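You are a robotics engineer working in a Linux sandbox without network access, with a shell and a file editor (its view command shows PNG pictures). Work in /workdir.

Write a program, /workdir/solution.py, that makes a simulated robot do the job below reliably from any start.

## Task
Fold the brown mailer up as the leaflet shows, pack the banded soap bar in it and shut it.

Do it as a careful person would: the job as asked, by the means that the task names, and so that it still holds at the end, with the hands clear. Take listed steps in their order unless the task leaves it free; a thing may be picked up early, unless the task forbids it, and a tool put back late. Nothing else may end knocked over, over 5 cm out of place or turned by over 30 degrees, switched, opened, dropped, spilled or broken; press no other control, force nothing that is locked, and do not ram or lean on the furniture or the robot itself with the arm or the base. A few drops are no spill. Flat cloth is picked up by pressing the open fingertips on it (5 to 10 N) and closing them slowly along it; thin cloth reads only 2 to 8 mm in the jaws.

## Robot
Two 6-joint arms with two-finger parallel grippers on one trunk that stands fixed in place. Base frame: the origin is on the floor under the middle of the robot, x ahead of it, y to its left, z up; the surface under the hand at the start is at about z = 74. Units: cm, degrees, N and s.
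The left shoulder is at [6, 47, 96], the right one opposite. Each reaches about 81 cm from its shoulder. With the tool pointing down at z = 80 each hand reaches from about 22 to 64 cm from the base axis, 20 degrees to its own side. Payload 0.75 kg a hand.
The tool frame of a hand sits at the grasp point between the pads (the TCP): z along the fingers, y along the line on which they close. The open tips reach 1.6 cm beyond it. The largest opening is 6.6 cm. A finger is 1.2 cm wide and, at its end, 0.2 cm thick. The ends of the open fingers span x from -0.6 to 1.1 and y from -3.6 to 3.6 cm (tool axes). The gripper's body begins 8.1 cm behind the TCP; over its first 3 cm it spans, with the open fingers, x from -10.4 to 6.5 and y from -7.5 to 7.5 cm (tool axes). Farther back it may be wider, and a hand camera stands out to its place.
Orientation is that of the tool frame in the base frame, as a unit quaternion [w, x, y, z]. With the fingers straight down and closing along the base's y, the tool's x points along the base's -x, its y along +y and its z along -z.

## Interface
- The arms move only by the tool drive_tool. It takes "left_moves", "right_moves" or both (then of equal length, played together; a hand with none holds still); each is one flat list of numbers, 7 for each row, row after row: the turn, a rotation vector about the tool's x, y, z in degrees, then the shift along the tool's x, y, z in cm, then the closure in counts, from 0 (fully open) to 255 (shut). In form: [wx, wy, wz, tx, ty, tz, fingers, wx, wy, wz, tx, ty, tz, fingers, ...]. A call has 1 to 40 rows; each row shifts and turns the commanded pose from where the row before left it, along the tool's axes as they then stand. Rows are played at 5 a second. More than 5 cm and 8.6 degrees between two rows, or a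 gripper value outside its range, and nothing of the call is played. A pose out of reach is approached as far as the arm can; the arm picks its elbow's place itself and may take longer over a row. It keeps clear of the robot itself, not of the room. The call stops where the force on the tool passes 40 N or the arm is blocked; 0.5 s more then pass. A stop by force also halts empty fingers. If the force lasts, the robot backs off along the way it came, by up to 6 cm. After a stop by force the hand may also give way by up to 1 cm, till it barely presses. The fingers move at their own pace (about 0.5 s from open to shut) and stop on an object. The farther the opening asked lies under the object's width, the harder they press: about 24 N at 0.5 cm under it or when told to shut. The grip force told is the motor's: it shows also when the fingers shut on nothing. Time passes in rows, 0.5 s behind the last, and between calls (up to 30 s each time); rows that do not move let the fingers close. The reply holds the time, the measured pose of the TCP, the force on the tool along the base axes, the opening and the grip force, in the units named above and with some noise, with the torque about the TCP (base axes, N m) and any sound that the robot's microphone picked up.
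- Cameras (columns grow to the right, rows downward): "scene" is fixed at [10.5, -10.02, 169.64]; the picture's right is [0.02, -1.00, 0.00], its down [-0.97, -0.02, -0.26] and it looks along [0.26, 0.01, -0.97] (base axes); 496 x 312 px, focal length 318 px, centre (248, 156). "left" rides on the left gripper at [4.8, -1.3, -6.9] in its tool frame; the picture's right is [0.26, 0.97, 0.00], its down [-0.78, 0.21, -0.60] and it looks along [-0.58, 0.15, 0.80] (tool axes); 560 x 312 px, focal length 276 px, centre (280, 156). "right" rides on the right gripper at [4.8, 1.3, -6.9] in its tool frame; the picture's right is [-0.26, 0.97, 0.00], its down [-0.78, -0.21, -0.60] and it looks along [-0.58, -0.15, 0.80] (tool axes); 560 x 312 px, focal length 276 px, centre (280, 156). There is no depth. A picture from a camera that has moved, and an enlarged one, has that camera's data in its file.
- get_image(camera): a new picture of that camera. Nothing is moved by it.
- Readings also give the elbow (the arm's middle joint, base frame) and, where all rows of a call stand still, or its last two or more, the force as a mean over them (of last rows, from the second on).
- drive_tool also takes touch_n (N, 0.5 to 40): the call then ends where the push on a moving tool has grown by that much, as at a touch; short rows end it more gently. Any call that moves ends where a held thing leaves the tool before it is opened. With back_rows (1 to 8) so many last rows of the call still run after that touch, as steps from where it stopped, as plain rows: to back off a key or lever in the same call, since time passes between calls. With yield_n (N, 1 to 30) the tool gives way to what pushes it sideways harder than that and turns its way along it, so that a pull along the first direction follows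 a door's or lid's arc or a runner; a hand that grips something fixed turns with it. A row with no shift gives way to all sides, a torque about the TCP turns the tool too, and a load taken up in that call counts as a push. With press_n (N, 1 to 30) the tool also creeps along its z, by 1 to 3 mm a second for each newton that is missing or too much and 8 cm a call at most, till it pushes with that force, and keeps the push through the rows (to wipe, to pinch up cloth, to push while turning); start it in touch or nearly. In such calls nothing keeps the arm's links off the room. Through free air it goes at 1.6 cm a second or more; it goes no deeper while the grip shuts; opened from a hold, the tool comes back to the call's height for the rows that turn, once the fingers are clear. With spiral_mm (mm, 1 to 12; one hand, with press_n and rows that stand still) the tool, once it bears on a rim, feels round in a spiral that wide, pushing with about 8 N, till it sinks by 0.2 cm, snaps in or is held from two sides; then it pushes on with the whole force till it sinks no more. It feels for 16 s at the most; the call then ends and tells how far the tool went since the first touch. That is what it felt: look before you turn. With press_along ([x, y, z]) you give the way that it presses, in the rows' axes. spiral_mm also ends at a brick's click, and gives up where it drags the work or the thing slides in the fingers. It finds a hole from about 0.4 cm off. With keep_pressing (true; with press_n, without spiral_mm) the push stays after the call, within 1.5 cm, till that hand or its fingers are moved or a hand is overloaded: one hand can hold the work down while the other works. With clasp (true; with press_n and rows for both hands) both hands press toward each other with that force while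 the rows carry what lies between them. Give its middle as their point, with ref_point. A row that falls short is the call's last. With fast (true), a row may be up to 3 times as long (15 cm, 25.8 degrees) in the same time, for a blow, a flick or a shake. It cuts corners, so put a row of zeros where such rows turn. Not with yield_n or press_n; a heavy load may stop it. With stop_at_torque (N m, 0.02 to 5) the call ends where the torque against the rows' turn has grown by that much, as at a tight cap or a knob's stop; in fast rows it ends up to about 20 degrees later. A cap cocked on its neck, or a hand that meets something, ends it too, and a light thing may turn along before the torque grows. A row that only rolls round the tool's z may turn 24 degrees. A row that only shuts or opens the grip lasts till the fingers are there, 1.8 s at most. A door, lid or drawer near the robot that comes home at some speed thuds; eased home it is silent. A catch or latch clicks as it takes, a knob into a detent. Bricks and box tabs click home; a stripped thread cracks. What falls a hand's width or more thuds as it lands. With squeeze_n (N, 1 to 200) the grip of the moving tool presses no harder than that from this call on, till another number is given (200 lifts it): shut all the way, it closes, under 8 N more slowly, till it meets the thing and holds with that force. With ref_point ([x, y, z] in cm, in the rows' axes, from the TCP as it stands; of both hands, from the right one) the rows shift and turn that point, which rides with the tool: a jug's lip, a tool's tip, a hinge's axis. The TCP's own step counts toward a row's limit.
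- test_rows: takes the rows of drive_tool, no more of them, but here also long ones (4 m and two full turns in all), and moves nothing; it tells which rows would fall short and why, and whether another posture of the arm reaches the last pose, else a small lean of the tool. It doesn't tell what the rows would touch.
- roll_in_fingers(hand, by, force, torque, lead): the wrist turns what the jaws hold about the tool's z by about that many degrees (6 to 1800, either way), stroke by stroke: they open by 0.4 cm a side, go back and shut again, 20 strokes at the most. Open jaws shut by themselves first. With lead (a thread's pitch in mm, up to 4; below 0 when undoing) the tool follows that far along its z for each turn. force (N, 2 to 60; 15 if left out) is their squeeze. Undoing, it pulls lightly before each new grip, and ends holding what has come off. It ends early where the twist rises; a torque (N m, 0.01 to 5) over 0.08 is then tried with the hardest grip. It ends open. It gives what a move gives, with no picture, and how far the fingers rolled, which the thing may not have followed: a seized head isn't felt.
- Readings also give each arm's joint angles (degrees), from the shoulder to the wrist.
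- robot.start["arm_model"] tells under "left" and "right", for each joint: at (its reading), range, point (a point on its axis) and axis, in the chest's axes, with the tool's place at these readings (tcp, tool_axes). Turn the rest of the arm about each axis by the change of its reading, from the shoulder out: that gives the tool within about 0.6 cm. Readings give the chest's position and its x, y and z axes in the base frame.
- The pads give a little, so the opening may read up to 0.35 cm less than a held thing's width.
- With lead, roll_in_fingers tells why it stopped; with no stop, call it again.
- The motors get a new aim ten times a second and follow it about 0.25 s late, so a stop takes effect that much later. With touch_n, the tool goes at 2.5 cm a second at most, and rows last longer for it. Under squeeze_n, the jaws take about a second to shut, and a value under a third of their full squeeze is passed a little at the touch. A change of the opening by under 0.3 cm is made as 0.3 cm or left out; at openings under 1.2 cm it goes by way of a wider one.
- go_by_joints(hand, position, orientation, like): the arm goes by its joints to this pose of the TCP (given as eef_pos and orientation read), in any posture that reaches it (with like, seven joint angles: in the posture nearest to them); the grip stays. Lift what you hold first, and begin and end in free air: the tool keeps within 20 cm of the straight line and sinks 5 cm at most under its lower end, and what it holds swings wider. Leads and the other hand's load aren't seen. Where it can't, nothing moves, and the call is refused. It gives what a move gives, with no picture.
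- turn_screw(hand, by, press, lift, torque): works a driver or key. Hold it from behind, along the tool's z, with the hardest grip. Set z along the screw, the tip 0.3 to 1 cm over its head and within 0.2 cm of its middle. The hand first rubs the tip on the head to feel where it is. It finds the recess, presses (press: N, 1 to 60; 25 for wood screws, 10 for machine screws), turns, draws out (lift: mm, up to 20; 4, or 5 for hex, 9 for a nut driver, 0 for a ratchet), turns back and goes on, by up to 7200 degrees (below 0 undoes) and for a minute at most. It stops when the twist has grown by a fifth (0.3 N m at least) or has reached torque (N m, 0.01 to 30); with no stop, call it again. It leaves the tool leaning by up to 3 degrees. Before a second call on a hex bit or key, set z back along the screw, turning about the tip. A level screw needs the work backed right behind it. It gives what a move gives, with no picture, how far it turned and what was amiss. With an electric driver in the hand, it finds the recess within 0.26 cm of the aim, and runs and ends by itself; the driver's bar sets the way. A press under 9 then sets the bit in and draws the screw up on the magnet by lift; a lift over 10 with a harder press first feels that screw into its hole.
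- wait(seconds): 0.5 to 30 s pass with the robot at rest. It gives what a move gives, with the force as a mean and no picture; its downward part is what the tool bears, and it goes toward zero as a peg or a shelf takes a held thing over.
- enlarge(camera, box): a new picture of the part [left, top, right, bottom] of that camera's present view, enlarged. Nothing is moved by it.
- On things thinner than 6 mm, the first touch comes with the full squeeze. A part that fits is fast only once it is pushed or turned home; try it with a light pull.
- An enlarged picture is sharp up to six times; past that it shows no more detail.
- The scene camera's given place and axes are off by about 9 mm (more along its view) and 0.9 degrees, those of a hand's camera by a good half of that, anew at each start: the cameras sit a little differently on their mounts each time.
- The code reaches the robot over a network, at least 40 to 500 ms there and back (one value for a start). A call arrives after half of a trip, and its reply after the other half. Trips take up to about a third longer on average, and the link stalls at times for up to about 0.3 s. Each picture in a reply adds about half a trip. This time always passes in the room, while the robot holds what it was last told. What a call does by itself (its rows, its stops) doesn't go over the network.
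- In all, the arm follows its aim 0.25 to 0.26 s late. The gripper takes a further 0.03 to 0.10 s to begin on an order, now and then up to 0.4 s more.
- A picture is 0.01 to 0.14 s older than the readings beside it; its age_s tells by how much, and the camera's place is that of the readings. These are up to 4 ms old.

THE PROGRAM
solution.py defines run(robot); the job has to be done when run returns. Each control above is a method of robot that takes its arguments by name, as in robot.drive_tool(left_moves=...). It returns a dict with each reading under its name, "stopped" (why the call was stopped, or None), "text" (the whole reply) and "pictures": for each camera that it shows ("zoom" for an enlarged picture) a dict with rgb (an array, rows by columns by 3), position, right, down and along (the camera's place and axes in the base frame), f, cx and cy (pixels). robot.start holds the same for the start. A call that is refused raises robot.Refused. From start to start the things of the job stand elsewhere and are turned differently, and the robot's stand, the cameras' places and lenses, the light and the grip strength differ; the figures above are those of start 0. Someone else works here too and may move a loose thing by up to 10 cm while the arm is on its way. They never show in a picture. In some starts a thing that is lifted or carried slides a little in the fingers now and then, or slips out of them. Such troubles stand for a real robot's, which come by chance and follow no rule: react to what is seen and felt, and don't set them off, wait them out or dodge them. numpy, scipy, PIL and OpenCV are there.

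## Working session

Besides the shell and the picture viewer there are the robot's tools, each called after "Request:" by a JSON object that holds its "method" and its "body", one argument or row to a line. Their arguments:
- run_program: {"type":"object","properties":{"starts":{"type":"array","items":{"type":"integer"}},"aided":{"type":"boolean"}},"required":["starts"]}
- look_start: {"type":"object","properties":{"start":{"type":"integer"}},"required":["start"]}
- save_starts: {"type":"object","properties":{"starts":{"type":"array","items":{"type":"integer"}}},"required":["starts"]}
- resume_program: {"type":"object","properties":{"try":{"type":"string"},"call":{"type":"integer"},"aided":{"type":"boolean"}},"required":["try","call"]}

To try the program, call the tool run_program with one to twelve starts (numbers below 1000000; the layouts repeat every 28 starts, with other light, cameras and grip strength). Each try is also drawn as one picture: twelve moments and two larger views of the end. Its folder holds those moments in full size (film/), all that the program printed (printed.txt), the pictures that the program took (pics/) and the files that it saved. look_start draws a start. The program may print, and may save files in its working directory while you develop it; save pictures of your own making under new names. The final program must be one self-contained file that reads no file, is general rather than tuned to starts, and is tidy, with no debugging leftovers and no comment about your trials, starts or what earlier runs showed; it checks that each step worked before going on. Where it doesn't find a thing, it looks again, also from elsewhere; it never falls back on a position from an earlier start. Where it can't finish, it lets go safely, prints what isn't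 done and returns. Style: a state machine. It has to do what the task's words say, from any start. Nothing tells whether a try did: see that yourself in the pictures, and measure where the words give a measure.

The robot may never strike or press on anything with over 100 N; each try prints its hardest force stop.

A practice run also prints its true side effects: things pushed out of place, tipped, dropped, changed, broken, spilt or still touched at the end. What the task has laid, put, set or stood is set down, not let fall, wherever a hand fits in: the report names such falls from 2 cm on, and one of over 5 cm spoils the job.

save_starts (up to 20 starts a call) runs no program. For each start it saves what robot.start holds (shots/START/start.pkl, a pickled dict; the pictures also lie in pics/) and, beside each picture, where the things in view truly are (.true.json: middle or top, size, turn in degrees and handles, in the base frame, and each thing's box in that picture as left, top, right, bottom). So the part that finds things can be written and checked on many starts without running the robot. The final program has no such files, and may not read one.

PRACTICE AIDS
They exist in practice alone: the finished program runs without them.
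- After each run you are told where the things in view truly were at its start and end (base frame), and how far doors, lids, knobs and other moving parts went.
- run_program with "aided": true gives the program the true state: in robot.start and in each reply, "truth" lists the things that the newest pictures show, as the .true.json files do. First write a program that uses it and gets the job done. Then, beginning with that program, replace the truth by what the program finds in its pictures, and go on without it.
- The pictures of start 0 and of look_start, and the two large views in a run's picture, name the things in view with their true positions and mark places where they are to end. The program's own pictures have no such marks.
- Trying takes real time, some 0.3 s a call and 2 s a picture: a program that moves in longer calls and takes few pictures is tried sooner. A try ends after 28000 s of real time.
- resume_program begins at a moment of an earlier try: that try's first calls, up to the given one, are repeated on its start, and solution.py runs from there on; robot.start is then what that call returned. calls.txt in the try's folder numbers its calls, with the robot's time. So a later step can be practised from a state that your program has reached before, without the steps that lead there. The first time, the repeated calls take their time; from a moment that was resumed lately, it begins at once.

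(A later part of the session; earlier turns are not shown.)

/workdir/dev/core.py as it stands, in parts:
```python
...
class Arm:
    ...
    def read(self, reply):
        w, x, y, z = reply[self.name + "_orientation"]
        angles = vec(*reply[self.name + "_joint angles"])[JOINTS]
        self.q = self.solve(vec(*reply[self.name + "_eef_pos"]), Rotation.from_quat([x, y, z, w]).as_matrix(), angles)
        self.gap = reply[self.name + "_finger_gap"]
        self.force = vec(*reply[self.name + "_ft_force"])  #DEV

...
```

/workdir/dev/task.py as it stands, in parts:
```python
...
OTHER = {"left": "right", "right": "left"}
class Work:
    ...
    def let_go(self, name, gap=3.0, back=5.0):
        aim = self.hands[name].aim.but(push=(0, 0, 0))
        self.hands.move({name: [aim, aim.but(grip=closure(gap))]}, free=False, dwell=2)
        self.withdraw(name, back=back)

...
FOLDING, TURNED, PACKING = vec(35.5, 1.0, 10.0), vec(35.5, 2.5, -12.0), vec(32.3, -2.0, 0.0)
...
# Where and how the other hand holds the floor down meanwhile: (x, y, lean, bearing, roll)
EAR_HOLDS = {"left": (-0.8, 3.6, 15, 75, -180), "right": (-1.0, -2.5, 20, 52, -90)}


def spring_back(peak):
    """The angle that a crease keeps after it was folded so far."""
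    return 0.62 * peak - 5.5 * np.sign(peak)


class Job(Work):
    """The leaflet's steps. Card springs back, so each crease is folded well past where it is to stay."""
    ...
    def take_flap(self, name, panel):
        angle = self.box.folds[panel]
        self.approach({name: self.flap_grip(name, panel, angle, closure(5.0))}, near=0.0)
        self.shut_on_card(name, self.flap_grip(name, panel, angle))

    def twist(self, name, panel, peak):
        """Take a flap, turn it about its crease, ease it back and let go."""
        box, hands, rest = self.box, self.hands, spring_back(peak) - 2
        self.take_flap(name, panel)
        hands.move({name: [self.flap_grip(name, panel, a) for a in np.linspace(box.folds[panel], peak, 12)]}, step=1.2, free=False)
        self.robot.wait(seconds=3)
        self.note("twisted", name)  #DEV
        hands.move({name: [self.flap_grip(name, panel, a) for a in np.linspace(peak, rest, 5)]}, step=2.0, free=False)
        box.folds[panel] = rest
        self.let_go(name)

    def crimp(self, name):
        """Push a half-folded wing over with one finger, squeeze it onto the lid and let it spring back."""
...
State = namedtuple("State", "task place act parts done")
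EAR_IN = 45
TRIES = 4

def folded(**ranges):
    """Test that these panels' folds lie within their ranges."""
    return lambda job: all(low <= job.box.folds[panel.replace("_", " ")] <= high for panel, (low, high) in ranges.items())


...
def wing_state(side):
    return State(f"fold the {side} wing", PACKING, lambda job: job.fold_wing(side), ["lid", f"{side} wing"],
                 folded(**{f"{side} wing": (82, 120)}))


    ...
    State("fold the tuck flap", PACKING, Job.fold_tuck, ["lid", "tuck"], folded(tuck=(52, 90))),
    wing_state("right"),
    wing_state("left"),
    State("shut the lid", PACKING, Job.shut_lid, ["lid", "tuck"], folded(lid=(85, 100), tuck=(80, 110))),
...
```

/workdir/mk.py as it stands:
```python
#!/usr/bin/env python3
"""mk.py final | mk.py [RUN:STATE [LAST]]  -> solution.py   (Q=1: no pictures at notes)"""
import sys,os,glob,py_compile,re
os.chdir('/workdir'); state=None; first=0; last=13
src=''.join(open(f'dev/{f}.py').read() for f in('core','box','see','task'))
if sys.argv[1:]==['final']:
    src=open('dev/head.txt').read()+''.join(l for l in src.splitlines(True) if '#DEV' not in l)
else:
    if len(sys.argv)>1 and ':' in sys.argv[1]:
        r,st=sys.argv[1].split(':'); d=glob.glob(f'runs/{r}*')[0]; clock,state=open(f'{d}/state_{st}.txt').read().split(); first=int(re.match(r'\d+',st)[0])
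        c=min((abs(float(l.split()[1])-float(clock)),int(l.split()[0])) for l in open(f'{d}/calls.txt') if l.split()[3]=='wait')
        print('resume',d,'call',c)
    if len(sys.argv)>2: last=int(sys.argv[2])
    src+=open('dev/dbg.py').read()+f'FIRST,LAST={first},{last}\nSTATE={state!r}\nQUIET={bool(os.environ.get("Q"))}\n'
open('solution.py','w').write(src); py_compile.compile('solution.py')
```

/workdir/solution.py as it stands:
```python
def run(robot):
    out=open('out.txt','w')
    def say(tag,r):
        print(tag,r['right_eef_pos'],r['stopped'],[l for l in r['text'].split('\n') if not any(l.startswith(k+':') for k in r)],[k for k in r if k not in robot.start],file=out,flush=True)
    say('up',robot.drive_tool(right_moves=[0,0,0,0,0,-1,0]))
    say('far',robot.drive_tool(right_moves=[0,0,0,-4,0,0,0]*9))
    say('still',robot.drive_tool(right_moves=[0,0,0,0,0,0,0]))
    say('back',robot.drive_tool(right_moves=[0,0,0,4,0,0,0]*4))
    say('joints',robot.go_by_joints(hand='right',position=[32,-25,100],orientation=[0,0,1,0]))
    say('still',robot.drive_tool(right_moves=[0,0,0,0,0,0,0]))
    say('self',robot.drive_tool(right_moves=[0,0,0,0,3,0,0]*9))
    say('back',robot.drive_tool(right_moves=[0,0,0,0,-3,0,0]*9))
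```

```bash
cd /workdir && sed -n 435,487p dev/task.py; echo -------; sed -n 465,594p dev/task_v1.py
```

```text
        hands.travel({name: behind.but(box.way(0, 2 * s, 6))})
        hands.move({name: behind})
        self.together(name, [aim(50, 0, 20, 1), aim(70, 10, 20, 1.5), aim(88, 20, 18, 2), aim(96, 35, 14, 3)], step=1.0)
        self.together(name, [aim(95, 55, 10, 3), aim(92, 80, 6, 3), aim(91, 100, 3, 3), aim(90, 120, 0, 3), aim(90, 140, 0, 3)], step=0.8)

    def latch_side(self, name):
        """Squeeze the wall flat, lifting the tab over the floor, then draw the tab down till it clicks into its slot."""
        box, hands, arm = self.box, self.hands, self.hands[name]
        squeeze = Aim(box.point(-1.1, 8.5 * SIDE[name], 2.6), box.axes(lean(8, 0), (1, 0, 0)), SHUT)
        hands.clicks = 0
        for _ in range(4):
            hands.move({name: squeeze.but(-0.4 * UP, grip=closure(2.0))}, step=0.4, free=False, squeeze_n=200)
            hands.move({name: squeeze}, free=False, dwell=5)
            self.note("squeezed", name)  #DEV
            if arm.gap > 1.1:
                hands.move({name: squeeze.but(0.3 * UP, push=5 * UP)}, step=0.3, free=False, dwell=3)
                hands.move({name: squeeze}, step=0.3, free=False)
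                self.note("lifted", name)  #DEV
            hands.move({name: squeeze}, free=False, dwell=3, squeeze_n=11)
            for depth in (0.8, 1.4):
                if arm.gap < 1.3 and not hands.clicks:
                    hands.move({name: squeeze.but(-depth * UP, push=-12 * depth * UP)}, step=0.3, free=False, dwell=2)
            hands.move({name: Aim(arm.where(TIP), squeeze.R, SHUT)}, free=False, squeeze_n=200)
            self.note("latched", name)  #DEV
            if hands.clicks:
                box.folds.update(side_folds(name, *LOCKED), front=89, back=89)
                return
        raise Trouble(f"the {name} tab did not click")

    def fold_side(self, name):
        box, other = self.box, OTHER[name]
        if box.locked(f"{name} outer"):
            return
        pinch = self.pinch_front(other, 3.0 * SIDE[other], 26, -1)
        self.hands.move({other: pinch.but(push=(0, 0, -14))}, free=False)
        if not box.locked(f"{other} outer"):
            self.right_back_wall(name)
        if box.folds[f"{name} outer"] < 25:
            self.raise_side(name, pinch)
        self.roll_side(name)
        self.latch_side(name)
        self.let_go(other, back=8)
        if name == "left":
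            self.slide(name, TURNED)
        self.let_go(name, gap=4.0, back=8)

    # -- packing

    def open_lid(self):
        """Push the lid back, so that it stays out of the way."""
        box, hands, peak = self.box, self.hands, -80

        def aim(angle, force=0.0):
-------
        axes = self.box.frame("lid", folds)[0]
        return tool_axes(axes @ z, axes @ x)

    def flap_grip(self, name, panel, angle, grip=SHUT):
        """Aim of a hand that holds the tuck flap or a wing by its faces."""
        s, folds = SIDE[name], {panel: angle}
        spot, slant, camera = ((23.0, 3.8 * s), 60, 1) if panel == "tuck" else ((14.8, 9.7 * s), 90 - WING_SLANT, -1)
        axes = self.box.frame(panel, folds)[0]
        R = tool_axes(axes @ vec(-cos(slant), -s * sin(slant), 0), axes @ vec(camera, 0, 0))
        return self.on(panel, folds, (*spot, CARD / 2), R, grip)

    def take_flap(self, name, panel):
        angle = self.box.folds[panel]
        self.approach({name: self.flap_grip(name, panel, angle, closure(5.0))}, near=0.0)
        self.hands.move({name: self.flap_grip(name, panel, angle)}, free=False, dwell=2)

    def twist(self, name, panel, peak):
        """Turn a held flap about its crease, ease it back and let go."""
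        box, hands = self.box, self.hands
        hands.move({name: [self.flap_grip(name, panel, a) for a in np.linspace(0, peak, 12)]}, step=1.2, free=False)
        self.robot.wait(seconds=3)
        self.note("twisted", name, cam=False)
        rest = 0.6 * (peak - 10)
        hands.move({name: [self.flap_grip(name, panel, a) for a in np.linspace(peak, rest, 5)]}, step=2.0, free=False)
        box.folds[panel] = rest

    def crimp(self, name):
        """Push a half-folded wing over with one finger, squeeze it onto the lid and let it spring back."""
        box, hands, s, panel = self.box, self.hands, SIDE[name], f"{name} wing"
        R = self.lid_axes(vec(-sin(18), -s * cos(18), 0), vec(-1, 0, 0))
        lid, arm, least = box.frame("lid")[0], 3.1, 1.1
        finger = int(np.sign(R[:, 1] @ lid[:, 2]))

        def aim(angle, force=0.0):
            gap = arm * sin(max(angle, 90)) + np.interp(angle, (95, 115), (1.5, 0.5))
            return self.poke(panel, {panel: angle}, (15.2, s * (7.72 + arm)), R, 0, gap, finger).but(push=-force * s * lid[:, 1])
        begin = box.folds[panel]
        self.approach({name: aim(begin - 25)}, back=2.5, near=0.0)
        hands.move({name: [aim(a, 4) for a in np.linspace(begin, 130, 7)]}, step=0.8, free=False)
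        self.note("poked", name, cam=False)

        def jaws(gap, angle):
            return self.on("lid", {panel: angle}, (15.2, s * (7.72 - arm), gap / 2), R, closure(gap))
        hands.move({name: [aim(150, 2), jaws(least, 165)]}, step=0.8, free=False)
        self.robot.wait(seconds=3)
        self.note("crimped", name, cam=False)
        hands.move({name: [jaws(4.5, 115), jaws(FULL_GAP, 95).but(-0.5 * lid[:, 2])]}, step=0.5, free=False)
        box.folds[panel] = 94
        self.withdraw(name, back=7, up=0)

    def s_flaps(self):
        box, hands = self.box, self.hands
        box.folds.update(TRAY, lid=LID)
        self.take_flap("left", "left wing")
        self.take_flap("right", "tuck")
        self.twist("right", "tuck", 120)
        self.let_go("right", back=5)
        hands.travel({"right": Aim(box.point(6, -22, 16), hands["right"].aim.R)})
        self.take_flap("right", "right wing")
        for name in HANDS:
            self.twist(name, f"{name} wing", 100)

    def s_crimps(self):
        box, hands = self.box, self.hands
        self.let_go("right", back=5)
        self.crimp("right")
        self.snap("free", take=False)
        hands.travel({"right": Aim(box.point(4, -15, 17), hands["right"].aim.R)})
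        self.take_flap("right", "right wing")
        self.let_go("left", back=5)
        self.crimp("left")
        self.let_go("right", back=7)
        self.park(*HANDS)
        self.look()

    def s_shut(self):
        box, hands, name = self.box, self.hands, "right"
        box.folds.update({**TRAY, "lid": LID, "tuck": 66, "left wing": 90, "right wing": 90})
        side = 1.5

        def aim(lid, back, tuck=None, front=3.6, tilt=0.0, force=0.0, drive=0.0):
            folds = {"lid": lid, "tuck": tuck or (66 if lid < 50 else 180 - lid)}
            rear = box.point(20.7 - back * (lid > 0), side, 0, "lid", folds) - back * (lid <= 0) * UP
            across, gap = box.way(cos(tilt), 0, sin(tilt)), FULL_GAP
            if tuck:
                across = rear - box.point(20.6 + front, side, 0, "tuck", folds)
                gap = np.linalg.norm(across)
            across, sideways = unit(across), box.way(0, 1, 0)
            slant = 20
            R = tool_axes(cos(slant) * cross(sideways, across) + sin(slant) * sideways, -sideways)
            result = self.on("lid", folds, (0, 0, 0), R, closure(gap), at=finger_tip(int(np.sign(R[:, 1] @ across)), gap) - (0.5, 0, 0))
            return result.but(point=rear, push=force * box.frame("lid", folds)[0][:, 2] + box.way(drive, 0, 0))
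        R = box.axes(lean(0, -57), (-1, 0, 0))
        self.hold("left", Aim(box.point(-3.6, 8.3, 5.9), R, SHUT, at=TIP + (0, 0.2 * np.sign(-R[2, 1]), 0)), 16)

        def behind(lid, force=0.0):
            return self.poke("lid", {"lid": lid}, (18.8, -3.0), self.held(name, *(np.interp(lid, (-40, 50), ends) for ends in ((55, 40), (108, 100))), 0), force)
        self.approach({name: behind(LID - 12)}, back=4.0, near=0.0)
        hands.move({name: [behind(a, 1.2) for a in np.linspace(LID, 58, 9)]}, step=1.2, free=False)
        self.robot.wait(seconds=2)
        self.note("58", name, cam=False)
        hands.move({name: [behind(a) for a in (45, 30, 15)]}, step=1.5, free=False)
        box.folds["lid"] = 30
        hands.move({name: behind(15).but(6 * UP)})
        self.snap("set", take=False)
        self.approach({name: aim(30, 2.8, 66, 3.2)}, back=3.0)
        hands.move({name: [aim(30, 2.8, 66, 3.2), aim(42, 2.8, 72, 3.2, force=2)]}, step=0.5, free=False)
        self.note("42", name, cam=False)
        hands.move({name: [aim(a, 2.8, t, 3.2, force=2, drive=(t - 66) / 14) for a, t in np.linspace((44, 80), (54, 113), 5)]}, step=0.5, free=False, dwell=2)
        self.note("tucked", name, cam=False)
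        hands.move({name: [aim(a, 2.8, 113, f, force=2, drive=3) for a, f in ((58, 3.2), (63, 3.0), (68, 2.5), (72, 2.0))]}, step=0.5, free=False)
        self.note("72", name, cam=False)
        hands.move({name: aim(74, 2.8, tilt=0, force=3)}, step=0.5, free=False)
        self.withdraw("left")
        self.note("74", name, cam=False)
        hands.move({name: [aim(80, 2.8, tilt=0, force=4), aim(90, 2.8, tilt=-5, force=5)]}, step=0.5, free=False)
        hands.move({name: aim(90, 2.8, tilt=-5, force=16)}, step=0.5, free=False)
        self.robot.wait(seconds=3)
        self.note("pressed", name, cam=False)
        self.withdraw(name)
        self.park(*HANDS)
        self.look()
        self.robot.wait(seconds=20)
        self.snap("end", full=True)


WING_SLANT = 27
SOAP_TURN = 90
LID = -42
TRAY = {"front": 89, "back": 89, "left outer": 90, "right outer": 90, "left top": 82, "right top": 82, "left inner": 98, "right inner": 98}
```

```bash
cd /workdir && python3 - <<'EOF'
s=open('dev/task.py').read()
s=s.replace('''        """Take a flap, turn it about its crease, ease it back and let go."""
        box, hands, rest = self.box, self.hands, spring_back(peak) - 2
        self.take_flap(name, panel)
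''','''        """Turn a held flap about its crease, and ease it back."""
        box, hands, rest = self.box, self.hands, spring_back(peak) - 2
''')
s=s.replace('''        box.folds[panel] = rest
        self.let_go(name)
''','''        box.folds[panel] = rest
''')
s=s.replace('''        self.take_flap("left", "left wing")
        self.twist("right", "tuck", 120)
        self.let_go("left")

    def fold_wing(self, name):
        box, other, panel = self.box, OTHER[name], f"{name} wing"
        self.take_flap(other, f"{other} wing")
        if box.folds[panel] < 45:
            self.twist(name, panel, 100)
        self.crimp(name)
''','''        self.take_flap("left", "left wing")
        self.take_flap("right", "tuck")
        self.twist("right", "tuck", 120)
        self.let_go("right")
        self.let_go("left")

    def turn_wings(self):
        for name in HANDS:
            self.take_flap(name, f"{name} wing")
        for name in HANDS:
            if self.box.folds[f"{name} wing"] < WING_TURNED:
                self.twist(name, f"{name} wing", 100)
        for name in HANDS:
            self.let_go(name)

    def fold_wing(self, name):
        other = OTHER[name]
        self.take_flap(other, f"{other} wing")
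        self.crimp(name)
''')
s=s.replace('''EAR_IN = 45
TRIES''','''TRIES''')
s=s.replace('''EAR_HOLDS = {"left": (-0.8, 3.6, 15, 75, -180), "right": (-1.0, -2.5, 20, 52, -90)}
''','''EAR_HOLDS = {"left": (-0.8, 3.6, 15, 75, -180), "right": (-1.0, -2.5, 20, 52, -90)}
# Folds from which on an ear counts as folded in, and a wing as turned far enough to be crimped
EAR_IN, WING_TURNED = 45, 38
''')
s=s.replace('''    wing_state("right"),
''','''    State("turn the wings in", PACKING, Job.turn_wings, ["lid", "left wing", "right wing"],
          folded(left_wing=(WING_TURNED, 120), right_wing=(WING_TURNED, 120))),
    wing_state("right"),
''')
open('dev/task.py','w').write(s)
s=open('mk.py').read().replace('last=13','last=14'); open('mk.py','w').write(s)
EOF
./mock.py "range(9,15)" 2>&1 | cut -c1-200; ./mk.py
```

```text
9 pack the soap bar
10 fold the tuck flap
11 turn the wings in
12 fold the right wing
  approach:57<crimp:605 r  r.rail/soap=0.4
  crimp:606<fold_wing:634 r  r.finger-1/lid=0.1 r.rail/soap=0.7
  crimp:607<fold_wing:634 r  r.finger-1/right wing=0.2
  crimp:610<fold_wing:634 r  r.finger-1/right wing=0.2
13 fold the left wing
  crimp:606<fold_wing:634 l  l.finger+1/lid=0.1
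  crimp:607<fold_wing:634 l  l.finger+1/left wing=0.2
  crimp:610<fold_wing:634 l  l.finger+1/left wing=0.2
14 shut the lid
  hold:76<shut_lid:666 l  l.finger+1/left inner=0.1 l.finger-1/left top=0.1
  approach:57<lower_lid:645 r  r.finger-1/tuck=0.2
  shut_lid:673 r  r.cam/tuck=0.6
  shut_lid:676 r  r.rail/tuck=1.0
  shut_lid:677 r  r.rail/tuck=0.9 r.rail/lid=1.0
  withdraw:66<shut_lid:678 l  l.finger+1/left top=0.2
  shut_lid:680 r  r.motor/tuck=0.0 r.rail/tuck=0.0 r.rail/lid=0.0 r.cam/tuck=0.9
rows 2229
```

Request:
{"method": "run_program", "body": {
  "starts": [1,9],
  "aided": true
}}

```text
start 1: the program ran to its end; ended at 1172 s after 589 calls; force stops 0; side effects: none; picture: runs/080_start1/film.png
truly, at the start (base frame, cm): brown mailer middle [34.5, -7.9, 74.1], turned -114.0 degrees; banded soap bar middle [37.9, -27.6, 75.5], turned -24.0 degrees; brown mailer inside top [34.9, -8.1, 74.3], turned -114.0 degrees; guest soap middle [38.8, -37.0, 76.7], turned -88.0 degrees; guest soap middle [44.8, -37.0, 76.7], turned -93.0 degrees; brown mailer front wall middle [27.3, -4.8, 74.1], turned to 0.0 degrees (shut 90.0, open 0.0); brown mailer left front ear middle [31.7, 5.0, 74.1], turned to -0.0 degrees (shut 90.0, open 0.0); guest soap middle [32.8, -37.0, 76.7], turned -92.0 degrees; brown mailer left outer wall middle [39.1, 2.7, 74.1], turned to -0.0 degrees (shut 90.0, open 0.0); brown mailer left wall top middle [40.4, 5.5, 74.1], turned to -0.0 degrees (shut 90.0, open 0.0); guest soap middle [26.8, -37.0, 76.7], turned -87.0 degrees; washcloth middle [34.1, -57.7, 76.0], its own corners [[35.4, -57.5, 74.5], [42.8, -65.9, 74.5], [22.0, -57.0, 74.5], [34.5, -43.8, 74.6]], 40% lying open; brown mailer left inner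 wall middle [41.6, 8.3, 74.1], turned to -0.0 degrees (shut 90.0, open 0.0); brown mailer right front ear middle [23.1, -14.7, 74.1], turned to -0.0 degrees (shut 90.0, open 0.0); brown mailer back wall middle [41.7, -11.1, 74.1], turned to -0.0 degrees (shut 90.0, open 0.0); brown mailer left back ear middle [45.9, -1.2, 74.1], turned to 0.0 degrees (shut 90.0, open 0.0)
truly, at the end (base frame, cm): brown mailer middle [34.9, 0.6, 74.1], turned -76.0 degrees; banded soap bar middle [37.9, -27.6, 75.5], turned -24.0 degrees; brown mailer inside top [35.3, 0.7, 74.3], turned -76.0 degrees; brown mailer left lid wing middle [37.7, 11.3, 84.7], turned to -0.5 degrees (shut 90.0, open 0.0); brown mailer left inner wall middle [31.3, 14.6, 78.9], turned to 33.0 degrees (shut 90.0, open 0.0); brown mailer tuck flap middle [39.9, 1.8, 92.0], turned to 1.0 degrees (shut 90.0, open 0.0); brown mailer left wall top middle [31.4, 14.4, 75.9], turned to 41.0 degrees (shut 90.0, open 0.0); brown mailer right lid wing middle [42.5, -7.5, 84.7], turned to -2.6 degrees (shut 90.0, open 0.0); brown mailer right front ear middle [33.5, -8.8, 77.3], turned to 84.3 degrees (shut 90.0, open 0.0); brown mailer left front ear middle [29.1, 8.1, 77.3], turned to 83.4 degrees (shut 90.0, open 0.0); brown mailer left back ear middle [35.7, 9.9, 76.9], turned to 81.5 degrees (shut 90.0, open 0.0); brown mailer left outer wall middle [32.1, 11.7, 74.9], turned to 15.5 degrees (shut 90.0, open 0.0); brown mailer lid middle [40.1, 1.9, 84.6], turned to 4.3 degrees (shut 90.0, open 0.0); brown mailer right inner wall middle [39.3, -16.6, 74.4], turned to 1.2 degrees (shut 90.0, open 0.0); brown mailer right wall top middle [38.5, -13.7, 74.2], turned to 1.3 degrees (shut 90.0, open 0.0); brown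 mailer right outer wall middle [37.8, -10.7, 74.2], turned to 0.6 degrees (shut 90.0, open 0.0)
truly, parts that move: brown mailer front wall turns from 90 (shut) to 0 (open) degrees: 0 at the start, 0 to 129 on the way, 74.2 at the end; brown mailer left front ear turns from 90 (shut) to 0 (open) degrees: -0 at the start, -0 to 144.6 on the way, 83.4 at the end; brown mailer left outer wall turns from 90 (shut) to 0 (open) degrees: -0 at the start, -0 to 90.5 on the way, 15.5 at the end; brown mailer left wall top turns from 90 (shut) to 0 (open) degrees: -0 at the start, -0 to 95 on the way, 41 at the end; brown mailer left inner wall turns from 90 (shut) to 0 (open) degrees: -0 at the start, -0 to 83.3 on the way, 33 at the end; brown mailer right front ear turns from 90 (shut) to 0 (open) degrees: -0 at the start, -0 to 147.4 on the way, 84.3 at the end; brown mailer back wall turns from 90 (shut) to 0 (open) degrees: -0 at the start, -0 to 149.6 on the way, 87 at the end; brown mailer left back ear turns from 90 (shut) to 0 (open) degrees: 0 at the start, -33.2 to 142.4 on the way, 81.5 at the end
roll the left wall in: stopped in row 4 (left hand): the held thing left the tool; the commanded pose is now the measured one
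roll the left wall in: the left tab did not click
roll the left wall in: the left tab did not click
roll the left wall in: the left tab did not click

start 9: the program ran to its end; ended at 1700 s after 863 calls; force stops 0; side effects: order box left roll is still touched; picture: runs/080_start9/film.png
truly, at the start (base frame, cm): brown mailer middle [33.7, 0.8, 74.1], turned -55.0 degrees; banded soap bar middle [41.2, -26.3, 75.5], turned -168.0 degrees; brown mailer inside top [34.0, 1.0, 74.3], turned -55.0 degrees; guest soap middle [44.8, -37.0, 76.7], turned -93.0 degrees; guest soap middle [38.8, -37.0, 76.7], turned -88.0 degrees; guest soap middle [32.8, -37.0, 76.7], turned -92.0 degrees; brown mailer right inner wall middle [43.8, -13.7, 74.1], turned to -0.0 degrees (shut 90.0, open 0.0); guest soap middle [26.8, -37.0, 76.7], turned -87.0 degrees; brown mailer back wall middle [40.2, 5.3, 74.1], turned to -0.0 degrees (shut 90.0, open 0.0); brown mailer left back ear middle [34.0, 14.1, 74.1], turned to 0.0 degrees (shut 90.0, open 0.0); brown mailer left outer wall middle [27.1, 10.4, 74.1], turned to -0.0 degrees (shut 90.0, open 0.0); brown mailer right wall top middle [42.1, -11.3, 74.1], turned to -0.0 degrees (shut 90.0, open 0.0); brown mailer left wall top middle [25.3, 12.9, 74.1], turned to -0.0 degrees (shut 90.0, open 0.0); brown mailer lid middle [46.6, 9.7, 74.1], turned to -0.0 degrees (shut 90.0, open 0.0); brown mailer left lid wing middle [41.1, 17.7, 74.1], turned to 0.0 degrees (shut 90.0, open 0.0); brown mailer front wall middle [27.2, -3.7, 74.1], turned to 0.0 degrees (shut 90.0, open 0.0)
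truly, at the end (base frame, cm): brown mailer middle [39.9, 15.1, 87.5], turned -153.0 degrees; banded soap bar middle [37.6, 16.2, 85.1], turned -153.0 degrees; brown mailer inside top [39.8, 14.7, 87.6], turned -153.0 degrees; brown mailer left wall top middle [36.7, 16.3, 97.1], turned to 79.4 degrees (shut 90.0, open 0.0); brown mailer left front ear middle [39.5, 19.1, 96.0], turned to 89.4 degrees (shut 90.0, open 0.0); brown mailer left inner wall middle [39.1, 16.2, 96.1], turned to 99.7 degrees (shut 90.0, open 0.0); brown mailer left outer wall middle [39.5, 16.3, 96.7], turned to 89.5 degrees (shut 90.0, open 0.0); brown mailer left lid wing middle [31.8, 9.1, 98.4], turned to 93.2 degrees (shut 90.0, open 0.0); brown mailer front wall middle [37.2, 20.3, 87.5], turned to 89.5 degrees (shut 90.0, open 0.0); brown mailer back wall middle [37.4, 10.0, 88.9], turned to 89.4 degrees (shut 90.0, open 0.0); brown mailer lid middle [31.2, 6.7, 90.9], turned to -41.5 degrees (shut 90.0, open 0.0); brown mailer tuck flap middle [25.4, 4.0, 92.8], turned to 54.2 degrees (shut 90.0, open 0.0); brown mailer right wall top middle [32.4, 14.0, 80.8], turned to 79.7 degrees (shut 90.0, open 0.0); brown mailer right inner wall middle [35.0, 14.1, 80.4], turned to 100.6 degrees (shut 90.0, open 0.0); brown mailer right outer wall middle [35.0, 14.0, 79.7], turned to 89.6 degrees (shut 90.0, open 0.0); brown mailer right lid wing middle [27.9, 7.2, 83.8], turned to 92.0 degrees (shut 90.0, open 0.0)
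truly, parts that move: brown mailer right inner wall turns from 90 (shut) to 0 (open) degrees: -0 at the start, -0.9 to 111.3 on the way, 100.6 at the end; brown mailer back wall turns from 90 (shut) to 0 (open) degrees: -0 at the start, -0 to 149.9 on the way, 89.4 at the end; brown mailer left back ear turns from 90 (shut) to 0 (open) degrees: 0 at the start, -34.4 to 139.2 on the way, 89.4 at the end; brown mailer left outer wall turns from 90 (shut) to 0 (open) degrees: -0 at the start, -0 to 90.5 on the way, 89.5 at the end; brown mailer right wall top turns from 90 (shut) to 0 (open) degrees: -0 at the start, -0 to 80.9 on the way, 79.7 at the end; brown mailer left wall top turns from 90 (shut) to 0 (open) degrees: -0 at the start, -0.1 to 95.2 on the way, 79.4 at the end; brown mailer lid turns from 90 (shut) to 0 (open) degrees: -0 at the start, -74.8 to 15.1 on the way, -41.5 at the end; brown mailer left lid wing turns from 90 (shut) to 0 (open) degrees: 0 at the start, -1 to 160.9 on the way, 93.2 at the end
roll the right wall in: the right tab did not click
roll the right wall in: the right tab did not click
roll the right wall in: the right tab did not click
```

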